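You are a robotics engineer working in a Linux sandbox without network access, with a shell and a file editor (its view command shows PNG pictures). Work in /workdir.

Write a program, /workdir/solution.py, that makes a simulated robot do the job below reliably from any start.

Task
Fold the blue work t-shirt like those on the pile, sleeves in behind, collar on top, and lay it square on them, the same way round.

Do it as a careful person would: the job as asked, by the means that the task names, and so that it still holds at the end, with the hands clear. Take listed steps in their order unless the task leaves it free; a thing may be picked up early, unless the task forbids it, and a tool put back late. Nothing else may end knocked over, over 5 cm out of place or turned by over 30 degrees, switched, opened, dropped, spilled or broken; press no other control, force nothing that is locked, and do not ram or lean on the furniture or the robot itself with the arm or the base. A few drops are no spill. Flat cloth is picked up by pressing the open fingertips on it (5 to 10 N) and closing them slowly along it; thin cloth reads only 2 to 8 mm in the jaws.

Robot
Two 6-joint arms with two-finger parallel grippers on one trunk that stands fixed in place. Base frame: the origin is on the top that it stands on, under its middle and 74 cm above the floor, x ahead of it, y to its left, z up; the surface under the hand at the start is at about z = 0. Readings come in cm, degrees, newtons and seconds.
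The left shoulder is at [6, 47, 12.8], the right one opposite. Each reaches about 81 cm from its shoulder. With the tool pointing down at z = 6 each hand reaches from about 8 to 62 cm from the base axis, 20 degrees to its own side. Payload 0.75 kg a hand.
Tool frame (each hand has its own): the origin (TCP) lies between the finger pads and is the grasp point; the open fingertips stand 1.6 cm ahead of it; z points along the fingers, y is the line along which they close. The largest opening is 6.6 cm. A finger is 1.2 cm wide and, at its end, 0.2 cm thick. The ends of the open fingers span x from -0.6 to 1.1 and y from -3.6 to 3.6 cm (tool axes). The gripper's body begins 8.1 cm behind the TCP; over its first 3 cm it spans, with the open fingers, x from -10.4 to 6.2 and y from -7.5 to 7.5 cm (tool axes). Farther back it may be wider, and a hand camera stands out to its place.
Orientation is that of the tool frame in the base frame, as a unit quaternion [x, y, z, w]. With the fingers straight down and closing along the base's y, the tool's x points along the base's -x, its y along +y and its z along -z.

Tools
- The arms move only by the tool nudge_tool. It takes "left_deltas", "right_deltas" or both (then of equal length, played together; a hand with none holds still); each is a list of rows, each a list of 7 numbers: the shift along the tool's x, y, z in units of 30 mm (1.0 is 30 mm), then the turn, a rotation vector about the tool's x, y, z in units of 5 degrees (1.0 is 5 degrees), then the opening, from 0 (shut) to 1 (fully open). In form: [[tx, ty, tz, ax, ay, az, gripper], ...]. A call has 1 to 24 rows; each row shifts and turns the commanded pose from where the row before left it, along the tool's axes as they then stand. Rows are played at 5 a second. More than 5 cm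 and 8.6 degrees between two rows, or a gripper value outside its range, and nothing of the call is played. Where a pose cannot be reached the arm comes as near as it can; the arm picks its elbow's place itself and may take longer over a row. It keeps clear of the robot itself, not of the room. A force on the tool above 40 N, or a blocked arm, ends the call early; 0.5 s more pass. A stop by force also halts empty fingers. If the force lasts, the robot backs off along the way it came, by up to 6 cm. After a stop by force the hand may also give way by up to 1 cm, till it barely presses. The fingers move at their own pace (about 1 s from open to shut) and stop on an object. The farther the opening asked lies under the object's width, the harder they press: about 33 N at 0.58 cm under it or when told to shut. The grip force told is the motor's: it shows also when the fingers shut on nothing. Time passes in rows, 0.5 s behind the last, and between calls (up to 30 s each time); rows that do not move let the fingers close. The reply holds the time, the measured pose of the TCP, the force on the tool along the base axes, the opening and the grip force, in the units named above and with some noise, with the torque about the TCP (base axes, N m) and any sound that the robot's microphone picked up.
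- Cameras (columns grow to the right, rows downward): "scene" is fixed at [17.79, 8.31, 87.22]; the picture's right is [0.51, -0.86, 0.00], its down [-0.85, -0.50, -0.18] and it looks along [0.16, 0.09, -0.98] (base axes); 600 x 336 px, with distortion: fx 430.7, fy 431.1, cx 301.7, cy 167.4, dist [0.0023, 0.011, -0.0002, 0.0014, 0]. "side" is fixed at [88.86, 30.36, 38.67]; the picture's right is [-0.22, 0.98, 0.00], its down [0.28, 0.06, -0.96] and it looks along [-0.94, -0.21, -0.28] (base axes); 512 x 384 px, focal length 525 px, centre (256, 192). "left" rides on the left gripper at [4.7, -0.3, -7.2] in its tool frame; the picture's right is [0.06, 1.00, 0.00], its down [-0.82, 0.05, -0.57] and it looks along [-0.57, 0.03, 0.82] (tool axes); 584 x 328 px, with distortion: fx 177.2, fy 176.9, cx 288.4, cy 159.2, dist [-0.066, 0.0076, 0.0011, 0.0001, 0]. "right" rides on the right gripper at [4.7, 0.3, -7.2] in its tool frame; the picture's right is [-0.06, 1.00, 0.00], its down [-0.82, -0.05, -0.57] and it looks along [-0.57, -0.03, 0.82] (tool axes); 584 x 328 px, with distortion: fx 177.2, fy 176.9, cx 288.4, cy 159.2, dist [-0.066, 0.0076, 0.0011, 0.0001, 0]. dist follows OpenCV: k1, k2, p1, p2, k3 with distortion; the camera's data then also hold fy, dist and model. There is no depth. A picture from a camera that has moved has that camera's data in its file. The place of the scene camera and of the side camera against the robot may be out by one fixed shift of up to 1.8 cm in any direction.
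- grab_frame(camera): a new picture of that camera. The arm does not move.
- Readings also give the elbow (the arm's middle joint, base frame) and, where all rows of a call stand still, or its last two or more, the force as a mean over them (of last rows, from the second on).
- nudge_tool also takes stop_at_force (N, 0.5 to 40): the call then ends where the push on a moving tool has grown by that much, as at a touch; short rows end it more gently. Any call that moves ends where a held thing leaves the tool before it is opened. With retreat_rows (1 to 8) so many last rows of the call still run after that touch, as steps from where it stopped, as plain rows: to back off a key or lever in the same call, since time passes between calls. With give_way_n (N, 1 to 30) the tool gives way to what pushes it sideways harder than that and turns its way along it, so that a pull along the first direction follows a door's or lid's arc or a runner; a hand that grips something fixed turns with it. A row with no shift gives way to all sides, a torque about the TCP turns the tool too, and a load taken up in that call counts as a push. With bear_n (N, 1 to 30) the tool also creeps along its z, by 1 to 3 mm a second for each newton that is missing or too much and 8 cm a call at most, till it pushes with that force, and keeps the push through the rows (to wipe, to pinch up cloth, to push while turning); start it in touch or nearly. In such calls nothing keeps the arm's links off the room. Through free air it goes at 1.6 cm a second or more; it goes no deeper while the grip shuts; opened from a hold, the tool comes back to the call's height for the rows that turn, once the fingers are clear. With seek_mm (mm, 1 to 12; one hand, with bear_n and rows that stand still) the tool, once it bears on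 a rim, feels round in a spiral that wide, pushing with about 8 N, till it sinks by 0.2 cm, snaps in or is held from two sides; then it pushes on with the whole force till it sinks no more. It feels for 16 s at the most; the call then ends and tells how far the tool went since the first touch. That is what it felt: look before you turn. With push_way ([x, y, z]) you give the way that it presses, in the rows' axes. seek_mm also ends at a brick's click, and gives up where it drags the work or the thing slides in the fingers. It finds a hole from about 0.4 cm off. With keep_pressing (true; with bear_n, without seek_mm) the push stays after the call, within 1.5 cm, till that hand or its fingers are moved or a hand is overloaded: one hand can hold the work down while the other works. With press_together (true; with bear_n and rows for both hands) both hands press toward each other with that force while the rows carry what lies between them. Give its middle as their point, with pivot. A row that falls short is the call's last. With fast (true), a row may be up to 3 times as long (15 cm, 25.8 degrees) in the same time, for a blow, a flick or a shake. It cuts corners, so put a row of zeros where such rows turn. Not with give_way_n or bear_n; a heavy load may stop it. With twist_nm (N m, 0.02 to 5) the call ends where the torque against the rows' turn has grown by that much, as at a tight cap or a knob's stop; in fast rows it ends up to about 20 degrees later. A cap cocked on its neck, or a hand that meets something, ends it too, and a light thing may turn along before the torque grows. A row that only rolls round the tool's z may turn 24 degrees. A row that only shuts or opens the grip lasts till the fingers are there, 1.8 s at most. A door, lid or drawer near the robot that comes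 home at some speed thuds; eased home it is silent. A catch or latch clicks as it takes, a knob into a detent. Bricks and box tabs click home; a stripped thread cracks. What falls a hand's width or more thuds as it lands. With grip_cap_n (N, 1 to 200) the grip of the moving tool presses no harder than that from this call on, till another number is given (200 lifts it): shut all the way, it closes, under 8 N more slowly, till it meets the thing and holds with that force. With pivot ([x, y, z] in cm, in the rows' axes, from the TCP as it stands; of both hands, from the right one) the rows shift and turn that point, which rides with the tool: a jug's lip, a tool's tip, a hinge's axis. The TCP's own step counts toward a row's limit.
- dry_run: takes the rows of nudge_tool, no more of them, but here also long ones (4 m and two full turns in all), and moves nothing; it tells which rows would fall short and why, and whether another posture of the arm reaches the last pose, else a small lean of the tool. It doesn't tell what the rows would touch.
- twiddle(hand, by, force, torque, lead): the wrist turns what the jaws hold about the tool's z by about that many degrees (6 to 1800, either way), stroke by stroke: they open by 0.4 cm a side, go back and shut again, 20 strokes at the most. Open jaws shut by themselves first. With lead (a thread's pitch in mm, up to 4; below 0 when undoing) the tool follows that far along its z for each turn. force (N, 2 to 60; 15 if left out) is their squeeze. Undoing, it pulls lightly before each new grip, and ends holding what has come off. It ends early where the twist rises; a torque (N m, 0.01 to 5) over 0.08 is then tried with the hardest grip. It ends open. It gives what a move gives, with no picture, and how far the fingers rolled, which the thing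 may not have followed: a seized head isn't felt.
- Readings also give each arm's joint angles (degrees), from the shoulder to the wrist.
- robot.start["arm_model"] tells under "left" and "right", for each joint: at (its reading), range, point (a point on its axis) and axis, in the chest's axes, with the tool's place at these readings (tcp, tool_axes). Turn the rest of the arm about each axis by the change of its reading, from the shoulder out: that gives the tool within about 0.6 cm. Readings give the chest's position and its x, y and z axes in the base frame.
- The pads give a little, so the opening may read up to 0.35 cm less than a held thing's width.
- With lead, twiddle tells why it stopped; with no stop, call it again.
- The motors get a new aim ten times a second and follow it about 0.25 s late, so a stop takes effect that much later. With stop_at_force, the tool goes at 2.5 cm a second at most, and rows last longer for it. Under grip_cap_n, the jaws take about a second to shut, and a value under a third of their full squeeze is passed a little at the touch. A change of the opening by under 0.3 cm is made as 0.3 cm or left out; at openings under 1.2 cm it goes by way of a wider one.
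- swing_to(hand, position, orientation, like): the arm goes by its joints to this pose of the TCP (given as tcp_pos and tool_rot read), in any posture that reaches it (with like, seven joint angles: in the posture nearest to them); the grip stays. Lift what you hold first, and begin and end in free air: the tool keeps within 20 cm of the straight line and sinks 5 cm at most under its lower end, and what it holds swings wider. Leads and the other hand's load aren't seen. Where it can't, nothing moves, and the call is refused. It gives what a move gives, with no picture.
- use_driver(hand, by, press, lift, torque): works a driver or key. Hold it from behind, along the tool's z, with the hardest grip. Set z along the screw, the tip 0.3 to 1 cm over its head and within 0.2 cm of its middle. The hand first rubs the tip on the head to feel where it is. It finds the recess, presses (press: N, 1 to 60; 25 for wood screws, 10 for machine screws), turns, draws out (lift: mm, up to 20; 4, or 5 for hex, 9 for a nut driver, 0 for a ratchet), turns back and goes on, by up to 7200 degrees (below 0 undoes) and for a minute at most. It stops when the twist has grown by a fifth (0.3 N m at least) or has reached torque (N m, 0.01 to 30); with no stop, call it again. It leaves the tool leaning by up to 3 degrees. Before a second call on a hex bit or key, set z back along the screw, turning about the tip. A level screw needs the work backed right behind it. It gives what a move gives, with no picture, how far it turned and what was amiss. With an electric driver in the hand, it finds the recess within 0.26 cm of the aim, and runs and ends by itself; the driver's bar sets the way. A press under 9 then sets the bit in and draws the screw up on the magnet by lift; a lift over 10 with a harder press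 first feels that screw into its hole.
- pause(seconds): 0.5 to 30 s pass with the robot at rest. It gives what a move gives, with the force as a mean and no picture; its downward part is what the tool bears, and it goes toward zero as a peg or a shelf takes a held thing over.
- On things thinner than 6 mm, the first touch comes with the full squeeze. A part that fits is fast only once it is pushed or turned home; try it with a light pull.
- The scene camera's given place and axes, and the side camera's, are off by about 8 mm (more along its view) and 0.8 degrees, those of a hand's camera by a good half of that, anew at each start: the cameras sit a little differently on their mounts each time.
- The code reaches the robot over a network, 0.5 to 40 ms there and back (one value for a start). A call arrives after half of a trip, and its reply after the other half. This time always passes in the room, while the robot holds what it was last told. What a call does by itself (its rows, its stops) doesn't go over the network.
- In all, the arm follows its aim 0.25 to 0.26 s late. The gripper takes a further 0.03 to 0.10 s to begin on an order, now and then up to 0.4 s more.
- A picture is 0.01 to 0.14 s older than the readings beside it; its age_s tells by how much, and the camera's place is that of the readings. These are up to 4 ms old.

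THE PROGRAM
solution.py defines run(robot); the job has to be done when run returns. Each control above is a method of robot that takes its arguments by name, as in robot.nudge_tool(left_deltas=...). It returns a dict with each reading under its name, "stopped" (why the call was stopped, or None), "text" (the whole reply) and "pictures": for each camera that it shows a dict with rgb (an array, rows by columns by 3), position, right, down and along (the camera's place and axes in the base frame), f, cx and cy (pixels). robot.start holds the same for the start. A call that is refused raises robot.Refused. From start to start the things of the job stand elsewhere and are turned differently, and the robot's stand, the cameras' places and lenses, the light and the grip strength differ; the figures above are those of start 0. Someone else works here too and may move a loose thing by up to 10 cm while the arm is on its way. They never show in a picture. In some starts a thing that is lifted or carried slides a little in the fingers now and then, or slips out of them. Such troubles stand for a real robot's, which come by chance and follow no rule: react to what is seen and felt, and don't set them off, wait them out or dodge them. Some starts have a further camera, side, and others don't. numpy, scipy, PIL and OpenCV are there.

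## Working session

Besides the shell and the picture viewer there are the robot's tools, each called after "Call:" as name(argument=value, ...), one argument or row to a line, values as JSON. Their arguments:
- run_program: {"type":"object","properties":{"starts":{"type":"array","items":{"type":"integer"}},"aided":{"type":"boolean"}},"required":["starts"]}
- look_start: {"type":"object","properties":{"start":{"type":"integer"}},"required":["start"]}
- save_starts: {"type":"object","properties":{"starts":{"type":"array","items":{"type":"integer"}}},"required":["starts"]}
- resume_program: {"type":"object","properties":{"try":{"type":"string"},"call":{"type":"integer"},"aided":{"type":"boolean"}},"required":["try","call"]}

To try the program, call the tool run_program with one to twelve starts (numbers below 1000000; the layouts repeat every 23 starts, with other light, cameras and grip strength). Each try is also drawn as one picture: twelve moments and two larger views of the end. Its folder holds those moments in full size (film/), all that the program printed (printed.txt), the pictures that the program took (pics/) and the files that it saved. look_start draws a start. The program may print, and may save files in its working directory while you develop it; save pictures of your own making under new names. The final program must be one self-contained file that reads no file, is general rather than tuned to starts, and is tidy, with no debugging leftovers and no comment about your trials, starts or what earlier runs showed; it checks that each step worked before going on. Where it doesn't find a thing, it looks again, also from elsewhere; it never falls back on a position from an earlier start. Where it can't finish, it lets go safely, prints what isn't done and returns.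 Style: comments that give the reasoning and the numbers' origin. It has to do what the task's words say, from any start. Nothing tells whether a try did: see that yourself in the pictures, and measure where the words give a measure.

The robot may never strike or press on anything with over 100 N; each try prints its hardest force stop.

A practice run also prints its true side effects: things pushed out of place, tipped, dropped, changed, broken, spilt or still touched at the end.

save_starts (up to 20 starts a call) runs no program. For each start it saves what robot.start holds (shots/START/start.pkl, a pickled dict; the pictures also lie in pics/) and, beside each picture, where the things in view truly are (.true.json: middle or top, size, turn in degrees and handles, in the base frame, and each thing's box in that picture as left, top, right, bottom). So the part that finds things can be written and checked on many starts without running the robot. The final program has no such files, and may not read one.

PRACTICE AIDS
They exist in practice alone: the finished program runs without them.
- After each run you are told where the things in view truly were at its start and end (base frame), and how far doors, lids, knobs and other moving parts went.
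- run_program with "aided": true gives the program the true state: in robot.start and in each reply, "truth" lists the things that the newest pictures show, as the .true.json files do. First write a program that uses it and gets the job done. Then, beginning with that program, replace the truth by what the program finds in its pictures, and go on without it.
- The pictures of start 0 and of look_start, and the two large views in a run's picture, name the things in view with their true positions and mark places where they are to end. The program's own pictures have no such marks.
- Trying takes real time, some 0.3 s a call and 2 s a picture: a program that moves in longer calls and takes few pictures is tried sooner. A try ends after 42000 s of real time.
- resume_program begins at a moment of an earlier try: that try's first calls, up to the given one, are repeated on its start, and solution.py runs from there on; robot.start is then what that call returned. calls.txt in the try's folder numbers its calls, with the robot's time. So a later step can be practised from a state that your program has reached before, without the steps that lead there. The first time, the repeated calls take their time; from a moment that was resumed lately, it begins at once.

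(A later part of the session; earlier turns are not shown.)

```bash
cd /workdir; wc -l src/*.py; cat src/job.py
```

```text
  169 src/arms.py
   44 src/dbg.py
  563 src/job.py
   82 src/shove.py
  169 src/sight.py
  146 src/vision.py
   21 src/xp.py
 1194 total
from shove import *
import copy

LOOKOUT = {h: [30, 50 * SIGN[h], 40, -90 * SIGN[h], 1, 0, 0] for h in BOTH}
INK_U, INK_V = -.5, 18.4
PACKET_LENGTH = 37.2
HEM_HALF = 29.6
FOUR_LAYERS = .53
PATIENCE = 900
SHOULDER_HOLD = 17.2, 7.1
FOLD_U = -14.2
DIAGONAL = 66.
LEAN = 14
PATIENCE = 330  # DBG
U, V = SHIRT.u, SHIRT.v

def inward(plan, tip):
    near = GRID[plan.cloth & (np.linalg.norm(GRID - tip, axis=-1) < 4)]
    if not len(near):
        raise Stopped('no cloth where it should lie')
    return unit(near.mean(0) - tip)

def bluntness(plan, scale=3):
    return np.where(plan.cloth, cv2.GaussianBlur(plan.cloth.astype(np.float32), (0, 0), scale * PX), np.inf)

def tips(plan):
    """Tips of the cloth's outline, the sharpest first."""
    around, found = bluntness(plan), []
    around = np.where(around < .45, around - .7 * bluntness(plan, 10).clip(0, 1), np.inf)
    while len(found) < 6 and around.min() < np.inf:
        found.append(GRID[np.unravel_index(around.argmin(), around.shape)])
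        around[np.linalg.norm(GRID - found[-1], axis=-1) < 8] = np.inf
    return found

def hem_corners(plan):
    part = np.hypot(U - HALF_BODY, V - LENGTH) < 22
    points = SHIRT.points[part] - [HALF_BODY, -LENGTH]
    pose, share = plan.fit(points, SHIRT.normals[part], plan.search(points, SHIRT.normals[part], range(0, 360, 10)))
    log('  # corner', rr(pose), round(share, 2))  # DBG
    return [pose[:2]] if share > .9 else []

def at_tip(plan, tip, inset):
    into = inward(plan, tip)
    return (*(tip + inset * into), angle(into) + 90)

def edge_at(plan, pose, side, v):
    """u of the cloth's edge on one side."""
    return local(pose, plan.rim(spot(pose, 0, v), pose[2] + 90 - 90 * side))[0]

def find_print(plan, pose, least=7):
    """Middle and direction of the white line of print near where it belongs, or None."""
    u, v = np.moveaxis(local(pose, GRID) * [1, -1], -1, 0)
    chest = plan.cloth & (plan.distance < -1.5) & (np.abs(u) < 15) & (np.abs(v - INK_V - 1) < 10)
    white = plan.ink(chest)[0] if chest.any() else []
    log('  # ink', len(white) / PX**2, round(least, 1))  # DBG
    if len(white) < least * PX**2:
        return None
    white = local(pose, white)
    slope = np.polyfit(*white.T, 1)[0]
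    return np.r_[placed(pose, np.percentile(white, [4, 96], axis=0).mean(0)), pose[2] + np.degrees(np.arctan(slope))]

def shows_back(plan, pose):
    """Whether the place of the print is in view and bare."""
    line = np.array([spot(pose, u, INK_V) for u in range(-8, 9)])
    in_view = (sample(plan.trusted, line) * (sample(plan.distance, line) < -3)).mean()
    return in_view > .3 and find_print(plan, pose, 6 * in_view) is None

def find_open(plan):
    """Pose of the hem of a shirt that lies open with its collar toward +y, and how well it fits."""
    part = (U > -12) & (U < 30)
    pose = plan.search(SHIRT.points[part], SHIRT.normals[part], range(-30, 31, 5), (np.zeros(2), np.array([31, 32]), 25))
    pose, whole = plan.fit_part(part, pose)
    hem, hem_share = plan.fit_part((U > -10) & (V > 40), pose)
    top, top_share = plan.fit_near(SHIRT, pose, 14, 4, 15)
    return hem, hem_share, top, top_share

class Job:
    def __init__(s, robot):
        s.robot, s.arms = robot, Arms(robot)
        s.table = s.pile = s.scene = None
        s.misses, s.on_pile = 0, False

    def mirror(s, views=()):
        s.arms.swap()
        for v in (s.scene, *views):
            v.mirror()
        s.table = s.table[[0, 1, 3, 2]]
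        s.pile, s.home = mirrored(s.pile), mirrored(s.home)

    def face_pile(s, views=()):
        if s.home[1] < 0:
            s.mirror(views)

    def shoot(s, hands, lean=0):
        a, poses = s.arms, {h: LOOKOUT[h][:6] + [lean * SIGN[h]] for h in hands}
        if any(np.abs(a.pose[h] - poses[h]).max() > 1 for h in hands):
            a.go(*[{h: [None, None, 18]} for h in hands if a.pose[h][2] < 9], poses, step=13)
        cameras = ['scene'] * (not lean) + [a.name[h] for h in hands]
        replies = [s.robot.grab_frame(camera=c) for c in cameras]
        remember(s, replies)  # DBG
        return [View(r['pictures'][c], a.side) for r, c in zip(replies, cameras)]

    def views(s, hands=BOTH):
        views = s.shoot(hands)
        views[0].pos, views[0].axes = s.scene.pos, s.scene.axes
        if hands:
            register(views[1:], np.array([HAND_SPREAD] * len(hands)), s.table)
        return views

    def look(s, hands=BOTH, z=.4, hanging=False):
        return Plan(s.views(hands), s.table, z, s.pile, hanging)

    def survey(s):
        s.arms.go({h: [None, None, max(28, s.arms.pose[h][2])] for h in BOTH})
        outward = s.shoot(BOTH, 22)
        views = s.shoot(BOTH) + outward
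        s.table = register(views, np.array([SCENE_SPREAD] + [HAND_SPREAD] * 4))
        s.scene = copy.copy(views[0])
        s.pile = find_pile(views, s.table)
        if s.pile is None:
            raise Stopped('the pile is not to be seen')
        s.home = s.pile.copy()
        log('  # table', rr(s.table), 'pile', rr(s.pile), 1.0, [v.marks for v in views])  # DBG
        return views

    def far_edge(s):
        return np.nan_to_num(s.table[0], nan=70)

    def refind_pile(s, views):
        top = PILE_TOP + 2 * s.on_pile
        seen = find_pile(views, s.table, s.pile, top)
        if seen is None:
            outward = s.shoot(BOTH, 22)
            register(outward, np.array([HAND_SPREAD] * 2), s.table)
            seen = find_pile(views + outward, s.table, s.pile, top)
        if seen is None:
            raise Stopped('the pile is not to be seen')
        log('  # pile', rr(seen), 'wanted', rr(s.pile), 1)  # DBG
        s.pile = seen

    def push_pile(s, shove, hand, lean):
        """One shove; tells whether it ran to its end."""
        a, start, done = s.arms, s.pile, False
        _, touch, facing = shoved(start, shove, .5)
        off = wrap(facing - azimuth(hand, touch))
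        off -= 180 * np.sign(off) * (abs(off) + abs(facing - shoved(start, shove)[2]) > 135)
        twist = azimuth(hand, touch) + off - facing
        def at(share, clear, z=2.3 - lean / 70, **how):
            _, touch, facing = shoved(start, shove, share)
            return {hand: [*(touch - clear * heading(facing)), z, facing + twist, 1, *lean * heading(facing)], **how}
        path = 20 * np.linalg.norm(shoved(start, shove, .05)[1] - shoved(start, shove, 0)[1])
        marks = [m for m in (1, 2.4) if m < path - .5] + list(np.linspace(min(4.2, path), path, 1 + int(path / 2.2)))
        try:
            a.go(at(0, 4, 21, ease=56), at(0, 4, 11, ease=57), at(0, 4, 4.2, step=3), ease=58.8)
            s.pile = shoved(start, shove, .3)[0]
            a.go(at(0, 3), at(0, 1, rows=2), *[at(m / path, 1) for m in marks], {'rows': 1}, ease=58.8)
            s.pile, done = shoved(start, shove)[0], True
        except Stopped as why:
            log('STOPPED push', why)  # DBG
        back, z = a.pose[hand][:2] - 3 * heading(a.pose[hand][3] - twist), max(4, a.pose[hand][2])
        a.go({hand: [*back, z], 'ease': 58.8}, {hand: [*back, max(22, z)], 'step': 7}, {hand: LOOKOUT[hand]})
        return done

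    def slide_pile(s, goal, slack, views):
        goal, slack, route, barred = np.array(goal, float), np.array(slack, float), None, []
        s.refind_pile(views)
        for count in range(12):
            if misfit(s.pile, goal, slack) < 1 + .1 * np.clip(count - 3, 0, 4):
                break
            if route is None:
                from_cloth = Plan(views, s.table, pile=s.pile, hanging=True).distance
                route = Route(goal, slack, s.table, np.maximum(from_cloth, 99 * s.on_pile), LEAN * s.on_pile)
            move = route.next_shove(s.pile, barred)
            if move is None:
                break
            log('  # shove', rr(s.pile), rr(move[0]), move[1], 'goal', rr(goal))  # DBG
            barred = [] if s.push_pile(*move, route.lean) else barred + [move[0][0]]
            views = s.views()
            s.refind_pile(views)
        if misfit(s.pile, goal, slack) > 1.8:
            raise Stopped('the pile does not slide into place')
        return views

    def make_room(s, views):
        s.face_pile(views)
        if s.pile[1] < 49:
            y = min(54, np.nan_to_num(s.table[2], nan=99) - 17.2)
            views = s.slide_pile([39, y, 90 * np.sign(wrap(s.home[2]))], [4.5, 2.5, 10], views)
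        return views

    def middle(s, margin=0.):
        return np.sign(s.pile[1]) * min(np.clip(abs(s.pile[1]) - 51, -3, 0), -margin)

    def pair(s, x, y, z, span):
        return {h: [np.broadcast_to(x, 2)[i], y + SIGN[h] * span / 2, z, None, 0, 0, 0] for i, h in enumerate(BOTH)}

    def stretch(s, x, y, z, span, step, most):
        a = s.arms
        way = s.pair(x, y, z, span)
        a.go({h: [None, None, max(15, a.pose[h][2]), None, 0] for h in BOTH}, {h: way[h][:3] + [OUT, 0, 0, 0] for h in BOTH}, step=7)
        while True:
            a.check(BOTH)
            reached = np.linalg.norm(a.at(P) - a.at(N))
            if span - reached > 2 or span >= most:
                log('  # span', round(reached, 1))  # DBG
                return reached
            span += step
            a.go(s.pair(x, y, z, span))

    def lift(s, hand, place):
        """Pinches one spot, lifts it, and mirrors so that N holds it."""
        a = s.arms
        a.pinch({hand: (*place, 20 * np.cos(np.radians(place[2] - 90 - azimuth(hand, place))))}, gap=.55, above=14)
        s.misses = 0
        if hand == P:
            s.mirror()
        if a.pose[P][4] == 0:
            a.release([P])
        a.go({N: [None, None, 25, None, 0]}, step=6)

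    def take_corner(s, views):
        s.face_pile(views)
        plan = Plan(views, s.table, pile=s.pile, hanging=True)
        spots = [at_tip(plan, tip, 2.6) for tip in hem_corners(plan) + tips(plan)]
        note('heap', plan, dots=[p[:2] for p in spots[:2]])  # DBG
        choices = [(min(BOTH, key=lambda h: max(radius(h, p[:2]), 62) + SIGN[h] + 99 * (not can_pinch(h, p))), p) for p in spots if p[0] < s.far_edge() - 2]
        choices = [choice for choice in choices if can_pinch(*choice)]
        if not choices:
            raise Stopped('no corner of the shirt is in reach')
        s.misses += 1
        s.lift(*choices[(s.misses - 1) % len(choices)])

    def free_tip(s):
        """A place for P on the part of the trailed shirt that lies nearest to the robot, or None."""
        plan = s.look([P], hanging=True)
        spots = [(p[0] + .5 * abs(p[1] - s.middle(6)) + 2 * rank, p) for rank, p in enumerate(at_tip(plan, tip, 2.6) for tip in tips(plan)) if can_pinch(P, p)]
        note('sleeve', plan, dots=[min(spots)[1][:2]] if spots else [])  # DBG
        return min(spots)[1] if spots else None

    def take_tail(s):
        a = s.arms
        a.go({N: [None, None, max(25, a.pose[N][2]), None, 0, 0, 0]}, {N: [28, -24, 77, OUT], P: LOOKOUT[P]}, step=8)
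        for top, start in (75, -9), (61, 2), (47, 10):
            a.go({N: [27, start, top, OUT], 'step': 4}, {'rows': 3}, {N: [34, start - 31, top - 26, OUT]}, step=4.9)
            a.check([N])
            plan = s.look([P], hanging=True)
            cloth = GRID[plan.cloth]
            if len(cloth):
                place = at_tip(plan, cloth[(cloth @ [-.2, 1]).argmax()], 3.)
                note('tail', plan, dots=[place[:2]])  # DBG
                if can_pinch(P, place) and place[1] > start - 20:
                    a.pinch({P: place}, gap=.6)
                    return s.stretch(36, s.middle(5), 52, top - 21, 4.5, 76)
        raise Stopped('the tail is not to be seen')

    def find_shoulder(s):
        """With the diagonal trailed over the table; mirrors so that N has the hem's corner."""
        views, part, found = s.views([]), (U < 9) & (V < 40), []
        corner = np.array([2 - HALF_BODY, 2 - LENGTH])
        for _ in range(2):
            plan, held = Plan(views, s.table, pile=s.pile), s.arms.at(N)[:2]
            pose = plan.search(SHIRT.points[part], SHIRT.normals[part], range(30, 66, 5), (corner, held, 7))
            pose = plan.fit_part((U < 8) & (U > -30) & (V < 14), pose)[0]
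            collar, shoulder = (plan.traces(pose, part) for part in ((np.abs(U) < 9) & (V < 5), (U < -9) & (U > -30) & (V < 14)))
            back = shows_back(Plan(views, s.table + [9, 0, 0, 0], pile=s.pile), pose)
            places = [(*spot(pose, -u, .68 * u - 5.2), pose[2] + 34) for u in (32, 28, 24) if back]
            places = [p for p in places if sample(plan.distance, [p])[0] < -1] + [(*spot(pose, -SHOULDER_HOLD[0], SHOULDER_HOLD[1]), pose[2] + 20)]
            place = next((p for p in places if can_pinch(P, p)), None)
            likely = 36 < pose[2] < 60 and np.linalg.norm(placed(pose, corner) - held) < 16.5 and place is not None
            found.append((likely * (collar > .72) * (shoulder > .68) * (collar + shoulder), place, back))
            note('lobe' + str(len(found)), plan, [placed(pose, SHIRT.corners)], [place[:2]] if place else [], pose=pose, share=found[-1][0], back=back, collar=collar, shoulder=shoulder, d=np.linalg.norm(placed(pose, corner) - held))  # DBG
            s.mirror(views)
        score, place, back = max(found, key=lambda f: f[0])
        if score > found[0][0]:
            s.mirror()
        return (place, not back) if score else (None, False)

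    def trail(s, span):
        a, y, far = s.arms, s.middle(6), min(s.far_edge() + 7, 67)
        a.go(s.pair(22, y, 50, span), {'rows': 2}, *[s.pair(x, y, z, span) for x, z in ((40, 30), (56, 12), (far, 6))], step=4.9)
        a.check(BOTH)
        found = s.find_shoulder()
        a.go(*[s.pair(far - back, s.middle(6), z, span - slack) for back, z, slack in ((8, 13, 2), (18, 14, 4), (19, 5, 20))], step=6)
        a.release([P])
        return found

    def lay(s, span):
        a, y, ends = s.arms, s.middle(), np.array([13.5, 10.5])
        a.go(s.pair(66, y, 52, span), {'rows': 2}, step=5)
        a.check(BOTH)
        a.go(*[s.pair(ends + x, y, z, span) for x, z in ((39, 33), (19, 11), (5, 3), (0, 2.2))], step=4.9)
        a.release(BOTH)

    def lay_from_corner(s):
        a, by_sleeve, stale = s.arms, False, False
        while True:
            s.mind_time()
            span = s.take_tail()
            if span < DIAGONAL or stale:
                a.release([N], up=4)
                s.mirror()
                by_sleeve = stale = False
                continue
            if by_sleeve:
                s.mirror()
            place, on_chest = s.trail(span)
            if on_chest:
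                a.pinch({P: place})
                span = s.stretch(46, s.middle(), 54, 50, 4, 66)
                if 49 < span < 64.7:
                    return s.lay(span - 1)
                a.release([P], up=4)
                by_sleeve = False
            else:
                place = place or s.free_tip()
                by_sleeve, stale = place is not None, place is None
                if by_sleeve:
                    s.lift(P, place)

    def mind_time(s):
        if s.arms.last['time'] > PATIENCE:
            raise Stopped('the shirt has not come to lie flat in time')

    def find_flat(s, views):
        """If the shirt lies open: its plan and its hem's pose, mirrored so that the collar is toward +y."""
        for _ in range(2):
            plan = Plan(views, s.table, pile=s.pile)
            hem, hem_share, top, top_share = find_open(plan)
            if plan.area > 1500 and hem_share > .6:  # DBG
                ink = find_print(plan, hem); note('laid', plan, [placed(top, SHIRT.points[V < 30]), placed(hem, SHIRT.points[V > 35])], hem=hem, top=top, shares=[hem_share, top_share], ink=[] if ink is None else local(hem, ink[:2]), near=[edge_at(plan, hem, -1, v) for v in (37, 55)])  # DBG
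            if plan.area > 2000 and hem_share > .75:
                return plan, hem
            s.mirror(views)
        return None, None

    def spread(s, views):
        while True:
            plan, hem = s.find_flat(views)
            corner = None
            if plan:
                ink = find_print(plan, hem)
                wide = max(edge_at(plan, hem, -1, v) for v in (37, 55)) < -18.5
                if wide and ink is not None and np.linalg.norm(ink[:2] - spot(hem, 0, INK_V - 1)) < 5:
                    return plan, hem
                side = 1 if ink is None else -1
                corner = (*spot(hem, edge_at(plan, hem, side, LENGTH - 4) - 2 * side, LENGTH - 2.5), hem[2] + 45 * side)
            s.mind_time()
            if corner and can_pinch(N, corner) and corner[0] < s.far_edge() - 2 and not s.misses:
                s.misses += 1
                s.lift(N, corner)
            else:
                s.take_corner(views)
            s.lay_from_corner()
            views = s.views()

    def rod(s):
        """Poses for both hands that carry what they hold as on a rod; and the rod's present middle and direction."""
        a = s.arms
        between, twist = a.pose[P][:2] - a.pose[N][:2], {h: a.pose[h][3] for h in BOTH}
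        length, held = np.linalg.norm(between), 90 + wrap(angle(between) - 90)
        def line(middle, z, turn, stretch, toe=0., lean=0.):
            return {h: [*(middle + SIGN[h] * (length + stretch) / 2 * heading(turn)), z, twist[h] + turn - held, 0,
                        *(lean * heading(turn - 90) - SIGN[h] * toe * heading(turn))] for h in BOTH}
        return line, a.pose[N][:2] + between / 2, held

    def double(s, plan, hem):
        a, v = s.arms, LENGTH - HEM_HALF
        near, far = (spot(hem, edge_at(plan, hem, side, v) - 1.7 * side, v) for side in (-1, 1))
        across = heading(hem[2])
        near += across * max(0, 9.5 - near[0])
        far -= across * max(0, far[0] - s.far_edge() + 2)
        note('tuck', plan, dots=[near, far])  # DBG
        if not (can_pinch(P, near) and can_pinch(N, far)):
            raise Stopped('the side seams are out of reach')
        a.pinch({P: (*near, hem[2] + 90), N: (*far, hem[2] + 90, 0, 180 * (s.home[1] < 0))})
        s.face_pile()
        line, middle, held = s.rod()
        start, end = np.array([[43., 3.], [27., -35.]])
        turn = angle(start - end) + 90
        swing = [line(middle + (start - middle) * k, 43, held + (turn - held) * k, 2) for k in np.linspace(0, 1, 3 + int(abs(turn - held) / 12))]
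        a.go(line(middle, 10, held, 1), *swing, {'rows': 4}, step=4.9, ease=58.5)
        a.check(BOTH)
        snap(s, 'hang', ('scene', 'side'))  # DBG
        way = (0, 40, 2), (9, 26, 2), (24, 13, 2), (33, 5.5, 1.5), (36.5, 3.2, 1), (41.5, 3, .5)
        a.go(*[line(start + d * unit(end - start), z, turn, stretch) for d, z, stretch in way], {'rows': 1}, step=4, ease=58.5)
        a.release(BOTH)
        return np.r_[start + 3.5 * unit(end - start), turn - 180]

    def see_doubled(s, views, guess):
        """Pose of the doubled shirt's neck, its length, and the two places to take it by."""
        plan = Plan(views, s.table, .7, s.pile)
        ends = [plan.rim(spot(guess, u, 22), guess[2] - 90) for u in (-12, 12)]
        pose = np.r_[guess[:2], angle(ends[1] - ends[0])]
        ink = find_print(plan, pose)
        if ink is None:
            note('doubled', plan)  # DBG
            raise Stopped('the chest is not on top')
        pose[:2] = ink[:2] - turned([INK_U * s.arms.side, -INK_V], pose[2])
        top, share = plan.fit_part((np.abs(U) < 16) & (V < 7), pose)
        length = -local(pose, np.mean(ends, 0))[1]
        foot = spot(pose, np.clip(edge_at(plan, pose, 1, length - 3) - HALF_BODY, -2.5, 2.5), length)
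        neck = top[:2] if share > .7 else pose[:2]
        raw = pose  # DBG
        pose = np.r_[neck, angle(neck - foot) - 90]
        length = np.linalg.norm(neck - foot)
        end = plan.rim(spot(pose, FOLD_U, 22), pose[2] - 90) + 2.2 * heading(pose[2] + 90)
        holds = {P: spot(pose, FOLD_U, 12.5), N: end}
        sides = np.array([[edge_at(plan, pose, side, v) for v in (10, 20, length - 4)] for side in (-1, 1)])  # DBG
        note('doubled', plan, [placed(pose, SHIRT.points[V < 30])], list(holds.values()), pose=pose, raw=raw, top=top, share=share, length=length, ink=[*local(pose, ink[:2]), ink[2] - pose[2]], left=sides[0], right=sides[1])  # DBG
        if abs(length - PACKET_LENGTH) > 5:
            raise Stopped('the cross fold is out of place')
        return pose, length, holds

    def fetch_pile(s, views, pose):
        reach = max(spot(pose, u, v)[1] for u, v in ((-20, 6), (-7, 0), (7, 0)))
        return s.slide_pile([37, max(25.5, reach + 23), 0], [2.5, 3.5, 10], views)

    def neck_of_print(s, views, z):
        """Pose of the neck of the top shirt on the pile, as its print tells it; None if that is not in view."""
        ink = find_print(Plan(views, s.table, z), np.r_[spot(s.pile, 0, -FOLDED_LENGTH / 2), s.pile[2]])
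        return None if ink is None else np.r_[spot(ink, -INK_U * s.arms.side, -INK_V), ink[2]]

    def fold_sides(s, views, pose, length, holds):
        a, neck = s.arms, np.r_[spot(s.pile, 0, -FOLDED_LENGTH / 2), s.pile[2]]
        printed = s.neck_of_print(views, PILE_TOP)
        if printed is not None and misfit(printed, neck, [4, 3, 10]) < 1:
            neck += .8 * (printed - neck)
        s.neck = neck
        goal = np.r_[spot(neck, 0, (FOLDED_LENGTH - length) / 2), neck[2]]
        note('ready', Plan(views, s.table, PILE_TOP), [placed(s.pile, PILE.points)], list(holds.values()), pose=pose, pile=s.pile, neck=neck, printed=[] if printed is None else printed)  # DBG
        a.pinch({P: (*holds[P], pose[2], 12), N: (*holds[N], pose[2])}, gap=.95, z=.1, least=.26)
        for lower in (3, 6):
            if a.opening(P) < FOUR_LAYERS:
                a.release([P], up=3)
                a.pinch({P: (*(holds[P] + lower * heading(pose[2] - 90)), pose[2], 12)}, gap=.95, z=-.1, above=4, least=.26)
        s.lay_on_pile(pose, goal)

    def lay_on_pile(s, pose, goal):
        a = s.arms
        line, middle, held = s.rod()
        turn, v = held + wrap(goal[2] - pose[2]), -local(pose, middle)[1]
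        def over(w, z, lean=0.):
            return line(spot(goal, 0, v) + w * heading(turn - 90), PILE_TOP + z, turn, .8, 8, lean)
        lifted = [line(middle + out * heading(held - 90), z, held, .8, 8) for out, z in ((0, 10), (9, 40), (10, 56))]
        s.on_pile = True
        a.go(*lifted, over(-7.3, 51), {'rows': 4}, step=4.5, ease=58.5)
        a.check(BOTH)
        snap(s, 'above')  # DBG
        a.go(over(13, 33), {'rows': 1}, step=3.5, ease=58.5)
        snap(s, 'reverse')  # DBG
        try:
            a.go(over(3, 23, 10), over(-3.3, 11.5, 25), over(-9.2, 5, 32), over(-13.2, 2.8, 32), {'rows': 1}, step=3.5, ease=58.5)
        except Stopped as why:
            log('STOPPED down', why)  # DBG
            if max(a.pose[h][2] for h in BOTH) > PILE_TOP + 6:
                raise
        snap(s, 'down')  # DBG
        a.release(BOTH)

    def flaw(s, views):
        """What is wrong with the shirt as it lies on the pile, or None."""
        hull, neck = Plan(views, s.table, PILE_TOP + 1.5, hanging=True), s.neck_of_print(views, PILE_TOP + 2.5)
        outline = local(np.r_[spot(s.neck, 0, FOLDED_LENGTH / 2), s.neck[2]], GRID[hull.cloth])
        beyond = np.percentile(outline @ SIDES.T, 99.8, axis=0) - [14.3, 14.3, 18.6, 18.6] if len(outline) else np.full(4, 99)
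        note('done', hull, [placed(s.pile, PILE.points)], pile=s.pile, neck=[] if neck is None else [*local(s.neck, neck[:2]), neck[2] - s.neck[2]], beyond=beyond)  # DBG
        snap(s, 'end', ('side',))  # DBG
        if neck is None:
            return 'the chest is not on top'
        if misfit(neck, s.neck, [3.2, 3.2, 11]) > 1:
            return 'the collar is not over the one below'
        if beyond.max() > 2.6:
            return 'the shirt sticks out over the pile'

    def recover(s):
        """Leaves the shirt in N alone if the table is clear for it, else on the table."""
        a = s.arms
        held = [h for h in BOTH if a.holds(h)]
        if any(a.pose[h][0] > s.far_edge() - 10 for h in held):
            a.go({h: [min(a.pose[h][0], s.far_edge() - 14), None, max(15, a.pose[h][2])] for h in held}, step=6)
        if held == [P]:
            s.mirror()
        for h in (P,) if held else BOTH:
            if a.pose[h][4] < 1:
                a.release([h], up=4)
            a.go({h: [max(15, a.pose[h][0]), None, max(22, a.pose[h][2])]}, {h: LOOKOUT[h]})
        if s.on_pile and not held:
            s.take_off_pile()
        if a.holds(N) and abs(s.pile[1]) < 44:
            s.put_down()
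        s.on_pile = False

    def put_down(s):
        a, y = s.arms, -20 * np.sign(s.pile[1])
        a.go({N: [None, None, max(25, a.pose[N][2]), None, 0, 0, 0]}, {N: [28, -10, 72, OUT]}, {N: [32, y, 55, OUT]}, {N: [30, y, 12, OUT]}, step=6)
        a.release([N])

    def take_off_pile(s):
        views = s.views()
        if Plan(views, s.table, pile=s.pile, hanging=True).area > 300:
            return s.take_corner(views)
        s.face_pile()
        s.arms.pinch({P: (*spot(s.pile, 0, 5), s.pile[2])}, z=PILE_TOP + .4, gap=.7)
        s.mirror()

    def fold(s, views):
        """From any state of the table to the shirt on the pile; tells what is wrong with it there."""
        guess = s.double(*s.spread(s.make_room(views)))
        views = s.views()
        first = s.see_doubled(views, guess)
        views = s.fetch_pile(views, first[0])
        again = s.see_doubled(views, first[0])
        s.fold_sides(views, *(again if np.linalg.norm(again[2][N] - first[2][N]) > 2.5 else first))
        return s.flaw(s.views())

    def begin_again(s):
        s.recover()
        if s.arms.holds(N):
            s.lay_from_corner()
        views = s.views()
        s.refind_pile(views)
        return views

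    def let_go(s):
        """Lays down over the table whatever a hand still holds."""
        a = s.arms
        if any(a.holds(h) for h in BOTH):
            s.recover()
        if a.holds(N):
            s.put_down()

def attempt(step, *arguments):
    """Runs a step; gives its result and, if it broke off, the reason."""
    try:
        return step(*arguments), None
    except (Stopped, ValueError) as why:
        log('STOPPED', why, '' if isinstance(why, Stopped) else __import__('traceback').format_exc())  # DBG
        return None, str(why)

def insist(step, *arguments):
    for _ in range(3):
        result, trouble = attempt(step, *arguments)
        if not trouble:
            break
    return result, trouble

def run(robot):
    job = Job(robot)
    views, trouble = insist(job.survey)
    if trouble:
        return print('Not begun:', trouble)
    for again in range(25):
        flaw, trouble = attempt(lambda: job.fold(job.begin_again() if again else views))
        if flaw: log('STOPPED flaw', flaw)  # DBG
        if not (flaw or trouble) or job.arms.last['time'] > PATIENCE - 150 * bool(flaw):
            break
    if trouble and job.arms.last['time'] > PATIENCE: return  # DBG
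    insist(job.let_go)
    if flaw or trouble:
        print('The shirt is not folded neatly on the pile:', flaw or trouble)
    trouble = insist(lambda: job.slide_pile(job.home, [2.3, 2.3, 14], job.views()))[1]
    if trouble:
        print('The pile is not back in its place:', trouble)
    snap(job, 'final', ('scene', 'side', 'left', 'right'))  # DBG
```

```bash
cd /workdir; cat src/vision.py src/sight.py
```

```text
import cv2, numpy as np
from scipy.optimize import least_squares
from scipy.spatial.transform import Rotation as Rot
from scipy import ndimage

UNSEEN, TABLE, CLOTH, BEYOND = 0, 1, 2, 3
PLATES = np.array([[6., 47.], [6., -47.]])
PLATE_HALF = 10.2
PX = 4.
MAP_X, MAP_Y = (-26., 82.), (-100., 100.)
GRID = np.stack(np.meshgrid(np.arange(*MAP_X, 1 / PX), np.arange(*MAP_Y, 1 / PX), indexing='ij'), -1)

def unit(v):
    v = np.asarray(v, float)
    return v / np.maximum(np.linalg.norm(v, axis=-1, keepdims=True), 1e-9)
def heading(deg):
    return np.stack([np.cos(np.radians(deg)), np.sin(np.radians(deg))], -1)
def angle(v):
    return float(np.degrees(np.arctan2(v[1], v[0])))
def cell(p):
    return (np.asarray(p, float)[..., :2] - [MAP_X[0], MAP_Y[0]]) * PX
def sample(image, p, order=0):
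    return ndimage.map_coordinates(image, np.moveaxis(cell(p), -1, 0), order=order, mode='constant')

class View:
    def __init__(s, picture, side):
        s.flip = np.array([1., side, 1.])
        s.pos = np.array(picture['position'], float) * s.flip
        s.axes = np.array([picture[k] for k in ('right', 'down', 'along')], float) * s.flip
        s.focal = np.array([picture['f'], picture.get('fy', picture['f'])])
        s.centre = np.array([picture['cx'], picture['cy']])
        s.dist = np.array(picture.get('dist', np.zeros(5)), float)
        rgb = cv2.GaussianBlur(np.asarray(picture['rgb'], np.float32), (0, 0), .7) + 3
        patch = s.read(rgb, GRID[cell([5, 0]).astype(int)[0]:cell([48, 0]).astype(int)[0]:4, 220:580:4], 0).reshape(-1, 3)
        patch = patch[patch.min(1) > 0]
        light = patch.sum(1)
        white = np.median(patch[light >= .8 * np.percentile(light, 95)], 0)
        s.rgb = rgb / white
        smooth = cv2.GaussianBlur(s.rgb, (0, 0), .8)
        blue, green = np.log(smooth[..., 2] / smooth[..., 0]), np.log(smooth[..., 1] / smooth[..., 0])
        light = s.rgb.mean(2)
        s.label = np.full(light.shape, UNSEEN, np.uint8)
        s.label[(blue < -.17) & (light > .15)] = BEYOND
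        s.label[blue > .22] = CLOTH
        s.label[(blue > .22) & (green > .5)] = BEYOND
        s.label[(light > .64) & (np.abs(blue) < .17)] = TABLE
        s.edges = {k: s.outline(k) for k in (TABLE, CLOTH)}
    def mirror(s):
        s.pos, s.axes = s.pos * [1, -1, 1], s.axes * [1, -1, 1]
    def pixel(s, p, z):
        q = (np.concatenate([p[..., :2], np.full_like(p[..., :1], z)], -1) - s.pos) @ s.axes.T
        xy = q[..., :2] / np.maximum(q[..., 2:], 1e-3)
        r = (xy * xy).sum(-1, keepdims=True)
        px = xy * (1 + s.dist[0] * r + s.dist[1] * r * r) * s.focal + s.centre
        return np.where(r < 6, px, -99).astype(np.float32)
    def read(s, image, p, z, how=cv2.INTER_LINEAR):
        return cv2.remap(image, s.pixel(p, z), None, how)
    def rays(s, px):
        K = np.array([[s.focal[0], 0, s.centre[0]], [0, s.focal[1], s.centre[1]], [0, 0, 1]])
        xy = cv2.undistortPoints(px.reshape(-1, 1, 2).astype(float), K, s.dist).reshape(-1, 2)
        return np.c_[xy, np.ones(len(xy))]
    def outline(s, kind):
        """Border of one kind: ray of each point, ray of a neighbour along the border and outside it, and what lies outside"""
        soft = cv2.GaussianBlur((s.label == kind).astype(np.float32), (0, 0), 1.2)
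        gx, gy = cv2.Sobel(soft, cv2.CV_32F, 1, 0, scale=1 / 8), cv2.Sobel(soft, cv2.CV_32F, 0, 1, scale=1 / 8)
        inside = (soft > .5).astype(np.uint8)
        rim = inside > cv2.erode(inside, np.ones((3, 3), np.uint8))
        rim[:4], rim[-4:], rim[:, :4], rim[:, -4:] = 0, 0, 0, 0
        v, u = np.nonzero(rim & (np.hypot(gx, gy) > .15))
        if not len(v): v, u = np.array([5]), np.array([5])
        g = np.c_[gx[v, u], gy[v, u]]
        out = -unit(g)
        px = np.c_[u, v] + out * ((soft[v, u] - .5) / np.maximum(np.linalg.norm(g, axis=1), .1))[:, None]
        beyond = ndimage.map_coordinates(s.label, (px + 3.5 * out).T[::-1], order=0, mode='nearest')
        return s.rays(px), s.rays(px + out[:, ::-1] * [1, -1]), s.rays(px + out), beyond
    def ground(s, rays, z, nudge=np.zeros(6)):
        d = rays @ s.axes @ Rot.from_rotvec(np.radians(nudge[:3])).as_matrix().T
        o = s.pos + nudge[3:]
        return o[:2] + d[:, :2] * ((o[2] - z) / np.maximum(-d[:, 2], .05))[:, None]
    def border(s, kind, z, nudge=np.zeros(6)):
        rays, along, out, beyond = s.edges[kind]
        p = s.ground(rays, z, nudge)
        t = unit(s.ground(along, z, nudge) - p)
        n = t[:, ::-1] * [1, -1]
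        return p, n * np.sign(((s.ground(out, z, nudge) - p) * n).sum(1))[:, None], beyond
    def settle(s, nudge):
        s.axes, s.pos = s.axes @ Rot.from_rotvec(np.radians(nudge[:3])).as_matrix().T, s.pos + nudge[3:]

SIDES = np.array([[1., 0], [-1, 0], [0, 1], [0, -1]])
SIDE_FROM = (44., 0., 40., 40.)
OCTAGON = heading(np.array([-135., -90, -45, 0, 45, 90, 135]))

def mode(values, width):
    v = np.sort(values)
    count = np.searchsorted(v, v + width) - np.arange(len(v))
    i = count.argmax()
    return float(np.median(v[i:i + count[i]])), int(count[i])

def register(views, spreads, table=None):
    """Correct the views' poses by the base plates and the table's edges."""
    fixed = table is not None
    table = np.array(table, float) if fixed else np.full(4, np.nan)
    x = np.zeros((len(views), 6))
    for gate in (6., 4., 2.5, 1.2, .7):
        found, seen = [], [[] for _ in SIDES]
        for i, v in enumerate(views):
            p, n, beyond = v.border(TABLE, .2, x[i])
            close = np.linalg.norm(p - v.pos[:2], axis=1) < 1.7 * v.pos[2]
            for centre in PLATES:
                for normal in OCTAGON:
                    d = p - centre
                    ok = close & (beyond == UNSEEN) & (n @ normal < -.95) & (np.abs(d @ [normal[1], -normal[0]]) < 3.2 + gate) & (np.abs(d @ normal - PLATE_HALF) < gate)
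                    if ok.sum() >= 4:
                        middle, count = mode(d[ok] @ normal, 1.)
                        ok &= np.abs(d @ normal - middle) < .6
                        found.append((i, v.edges[TABLE][0][ok], normal, centre @ normal + PLATE_HALF, None, min(1, count / 15)))
            for k, normal in enumerate(SIDES):
                ok = close & (beyond == BEYOND) & (n @ normal > .96) & (p @ normal > SIDE_FROM[k])
                if fixed:
                    ok &= np.abs(p @ normal - table[k]) < 2 * gate
                if ok.sum() >= 25:
                    middle, count = mode(p[ok] @ normal, gate)
                    ok &= np.abs(p @ normal - middle) < gate
                    if count >= 25:
                        found.append((i, v.edges[TABLE][0][ok], normal, None, k, 1.5))
                        seen[k].append(middle)
        if not fixed:
            table = np.array([np.median(m) if m else np.nan for m in seen])
        found = [(i, rays[::max(1, len(rays) // 25)], *rest) for i, rays, *rest in found]
        def residuals(z):
            nudges, sides = z[:-4].reshape(-1, 6), z[-4:]
            r = [((views[i].ground(rays, .2, nudges[i]) @ normal) - (at if k is None else sides[k])) * weight / .15 / np.sqrt(len(rays))
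                 for i, rays, normal, at, k, weight in found]
            return np.concatenate(r + [(nudges / spreads).ravel(), (sides - np.nan_to_num(table)) * (20 if fixed else .01)])
        z = least_squares(residuals, np.r_[x.ravel(), np.nan_to_num(table)], loss='soft_l1', max_nfev=8).x
        x = z[:-4].reshape(-1, 6)
        if not fixed:
            table = np.where(np.isnan(table), np.nan, z[-4:])
    for v, nudge in zip(views, x):
        v.settle(nudge)
    for i, v in enumerate(views):
        v.nudge = x[i]
        v.marks = (sum(f[0] == i and f[4] is None for f in found), sum(f[0] == i and f[4] is not None for f in found))
    return table
SCENE_SPREAD = np.array([.7, .7, .7, 1.2, 1.2, 1.6])
HAND_SPREAD = np.array([3., 3., 3., .6, .6, .6])
from vision import *

class Outline:
    """A closed pattern outline as points 1 cm apart with outward normals. Axes: across the shirt, and toward its collar."""
    def __init__(s, half):
        half = np.array(half, float) * [1, -1]
        s.corners = np.r_[half, half[::-1] * [-1, 1]]
        points, normals = [], []
        for a, b in zip(s.corners, np.roll(s.corners, -1, 0)):
            n = int(round(np.linalg.norm(b - a)))
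            points += [a + (b - a) * (k + .5) / n for k in range(n)]
            normals += [unit(b - a)[::-1] * [-1, 1]] * n
        s.points, s.normals = np.array(points), np.array(normals)
        s.u, s.v = s.points[:, 0], -s.points[:, 1]

TOP = [(0, 1.8), (4, 1.4), (7.3, 0), (8.8, 1.6)]
LENGTH, HALF_BODY, HALF_FOLDED, FOLDED_LENGTH = 65., 23.5, 14., 35.4
SHIRT = Outline(TOP + [(20.3, 6), (36.5, 17), (28, 28.5), (23.7, 25.5), (HALF_BODY, LENGTH)])
PILE = Outline(np.array(TOP + [(HALF_FOLDED, 4.2), (13.2, FOLDED_LENGTH)]) - [0, FOLDED_LENGTH / 2])
PILE_TOP = 5.9

def turned(p, deg):
    c, s = heading(deg)
    return np.asarray(p, float) @ np.array([[c, s], [-s, c]])
def placed(pose, p):
    return turned(p, pose[2]) + pose[:2]
def local(pose, p):
    return turned(np.asarray(p, float) - pose[:2], -pose[2])
def spot(pose, u, v):
    return placed(pose, [u, -v])
def wrap(deg, turn=360):
    return (deg + turn / 2) % turn - turn / 2
def mirrored(pose):
    return np.array([pose[0], -pose[1], wrap(180 - pose[2])])
def signed_distance(mask):
    inside, outside = (cv2.distanceTransform(m.astype(np.uint8), cv2.DIST_L2, 5) for m in (mask, ~mask))
    return cv2.GaussianBlur(np.where(mask, .5 - inside, outside - .5) / PX, (0, 0), 1.)
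def filled(polygon):
    mask = np.zeros(GRID.shape[:2], np.uint8)
    cv2.fillPoly(mask, [np.round(cell(polygon)[:, ::-1] * 16).astype(np.int32)], 1, shift=4)
    return mask > 0
PILE_DISTANCE = signed_distance(filled(PILE.corners + [25, 0]))
def from_pile(pose, p):
    q = cell(local(pose, p) + [25, 0])
    return ndimage.map_coordinates(PILE_DISTANCE, np.moveaxis(q, -1, 0), order=1, mode='nearest')

class Plan:
    """The cloth at one height, seen from above and merged from all views."""
    def __init__(s, views, table, z=.4, pile=None, hanging=False):
        s.views = views
        vote, weight, free = (np.zeros(GRID.shape[:2], np.float32) for _ in range(3))
        s.rgb, colour_weight = np.zeros((*GRID.shape[:2], 3), np.float32), vote + 1e-6
        for v in views:
            says = cv2.GaussianBlur(np.float32([0, -1, 1, -1])[v.label], (0, 0), .7)
            says = v.read(says, GRID, z)
            if pile is not None:
                rim = placed(pile, PILE.corners * 1.1)
                shadow = np.r_[rim, v.pos[:2] + (rim - v.pos[:2]) * v.pos[2] / (v.pos[2] - PILE_TOP - 1)]
                says[filled(cv2.convexHull(shadow.astype(np.float32))[:, 0])] = 0
            sharp = (v.focal[0] * v.pos[2] / (((GRID - v.pos[:2])**2).sum(-1) + v.pos[2]**2))**3
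            vote, weight, free = vote + says * sharp, weight + np.abs(says) * sharp, np.minimum(free, says)
            s.rgb += v.read(v.rgb, GRID, z) * (np.abs(says) * sharp)[..., None]
            colour_weight += np.abs(says) * sharp
        s.rgb /= colour_weight[..., None]
        far, _, left, right = np.nan_to_num(table, nan=99) - .7
        x, y = GRID[..., 0], GRID[..., 1]
        top = (x < min(far, 70)) & (x > 1.5) & (y < left) & (y > -right) & (np.hypot(x, y) > 5)
        s.known = top & (weight > .3)
        cloth = s.known & (vote > 0)
        if hanging:
            cloth &= free > -.5
        cloth = ndimage.binary_fill_holes(cv2.morphologyEx(cloth.astype(np.uint8), cv2.MORPH_OPEN, np.ones((3, 3), np.uint8)))
        parts, count = ndimage.label(cloth)
        sizes = np.bincount(parts.ravel(), minlength=2)[1:] / PX**2
        s.cloth = np.isin(parts, 1 + np.flatnonzero(sizes > max(15, .15 * sizes.max())))
        s.known |= s.cloth
        s.area = s.cloth.sum() / PX**2
        s.evidence = np.where(s.cloth, 1., np.where(s.known, -1., 0.)).astype(np.float32)
        nearest = ndimage.distance_transform_edt(~s.known, return_distances=False, return_indices=True)
        s.distance = signed_distance(s.cloth[tuple(nearest)]).clip(-99, 99)
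        s.slope = np.gradient(cv2.GaussianBlur(s.distance, (0, 0), 2.), 1 / PX)
        s.trusted = cv2.erode(s.known.astype(np.uint8), np.ones((3, 3), np.uint8))

    def search(s, points, normals, turns, anchor=None, solid=None):
        """Pose at which cloth lies just inside the given outline points and none just outside."""
        step, reach = int(PX), int(np.linalg.norm(points, axis=1).max()) + 5
        coarse = cv2.GaussianBlur(s.evidence, (0, 0), 2.)[::step, ::step]
        best = -np.inf, None
        for turn in turns:
            kernel = np.zeros((2 * reach + 1,) * 2, np.float32)
            for offset in (-3, -1.2, 1.2, 3):
                np.add.at(kernel, tuple(np.round(turned(points + offset * normals, turn) + reach).astype(int).T), -np.sign(offset) / 4 / len(points))
            if solid is not None:
                np.add.at(kernel, tuple(np.round(turned(solid, turn) + reach).astype(int).T), 1 / len(solid))
            score = cv2.filter2D(coarse, -1, kernel, borderType=cv2.BORDER_CONSTANT)
            if anchor is not None:
                point, at, slack = anchor
                score -= .1 * (np.linalg.norm(GRID[::step, ::step] + turned(point, turn) - at, axis=-1) / slack)**2
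            i = np.unravel_index(score.argmax(), score.shape)
            if score[i] > best[0]:
                best = score[i], np.r_[GRID[::step, ::step][i], turn]
        return best[1]

    def fit(s, points, normals, pose, weights=1.):
        """Refine a pose; also gives the share of the points in view that lie within 1 cm of the cloth's edge."""
        pose, middle = np.array(pose, float), np.average(points, 0, np.ones(len(points)) * weights)
        for gate in (3, 3, 2, 2, 1.5, 1, 1, .7, .7, .7):
            p, n, pivot = placed(pose, points), turned(normals, pose[2]), placed(pose, middle)
            miss, seen = sample(s.distance, p, 1), sample(s.trusted, p) * weights
            facing = (np.stack([sample(g, p, 1) for g in s.slope], -1) * n).sum(1) > .6
            w = seen * facing / (1 + (miss / gate)**2)**2
            arm = p - pivot
            J = np.c_[n, np.radians(arm[:, 0] * n[:, 1] - arm[:, 1] * n[:, 0])]
            move = np.linalg.solve(J.T @ (J * w[:, None]) + np.diag([.5, .5, .02]), -J.T @ (w * miss))
            pose[2] += move[2]
            pose[:2] = pivot + move[:2] - turned(middle, pose[2])
        return pose, float((seen * facing * (np.abs(miss) < 1)).sum() / max(seen.sum(), .6 * np.sum(np.ones(len(points)) * weights)))

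    def fit_near(s, outline, pose, u, v, radius):
        return s.fit(outline.points, outline.normals, pose, np.exp(-(np.hypot(outline.u - u, outline.v - v) / radius)**4))

    def fit_part(s, part, pose):
        return s.fit(SHIRT.points[part], SHIRT.normals[part], pose)

    def traces(s, pose, part):
        """Share of a part of the pattern that lies within 1 cm of an edge in view."""
        p = placed(pose, SHIRT.points[part])
        return float((sample(s.trusted, p) * (np.abs(sample(s.distance, p, 1)) < 1)).mean())

    def rim(s, start, direction):
        """Where the cloth ends, going from start in this direction (degrees): the median of three rays 1 cm apart."""
        steps = np.arange(0, 60, .1)
        rays = start + np.arange(-1, 2)[:, None, None] * heading(direction + 90) + steps[:, None] * heading(direction)
        outside = sample(s.distance, rays, 1) >= 0
        outside[:, -1] = True
        return start + np.median(steps[outside.argmax(1)]) * heading(direction)

    def ink(s, within):
        """Places of the white and of the yellow lettering."""
        red, blue = s.rgb[..., 0], s.rgb[..., 2]
        inked = within & (red > 1.6 * np.median(red[within]))
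        yellow = inked & (red > 1.15 * blue)
        return GRID[inked & (blue > 1.25 * np.median(blue[within]))], GRID[yellow]

def find_pile(views, table, guess=None, top=PILE_TOP):
    plan = Plan(views, table, top)
    solid = np.mgrid[-12:12.1:2, -14:16.1:2].reshape(2, -1).T * [1, -1]
    if guess is None:
        pose = plan.search(PILE.points, PILE.normals, range(0, 360, 6), solid=solid)
        white, yellow = plan.ink(plan.cloth & (from_pile(pose, GRID) < -4))
        if len(white) and len(yellow) and local(pose, white.mean(0))[1] < local(pose, yellow.mean(0))[1]:
            pose[2] += 180
    else:
        pose = plan.search(PILE.points, PILE.normals, guess[2] + np.arange(-48, 49, 6), (np.zeros(2), guess[:2], 10), solid)
    for gate in (4, 2, 1.2):
        rims, weights = [], []
        for v in views:
            rays, _, _, beyond = v.edges[TABLE]
            p = np.stack([v.ground(rays, z) for z in np.linspace(.6, top - .4, 4)])
            ok = (np.abs(from_pile(pose, p).min(0)) < gate) & (beyond == CLOTH)
            rims.append(p[:, ok])
            weights.append(np.full(ok.sum(), v.focal[0] / np.linalg.norm(v.pos - [*pose[:2], 0]) / 5))
        rims, weights = np.concatenate(rims, 1), np.concatenate(weights)
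        if len(weights) < 40:
            return None
        pose = least_squares(lambda q: from_pile(q, rims).min(0) * weights, pose, loss='cauchy', f_scale=.4, diff_step=1e-3, x_scale=[1, 1, 4]).x
    pose[2] = wrap(pose[2])
    inside = sample(plan.evidence, placed(pose, solid))
    return pose if (inside > 0).mean() > .25 and (inside < 0).mean() < .1 else None
```

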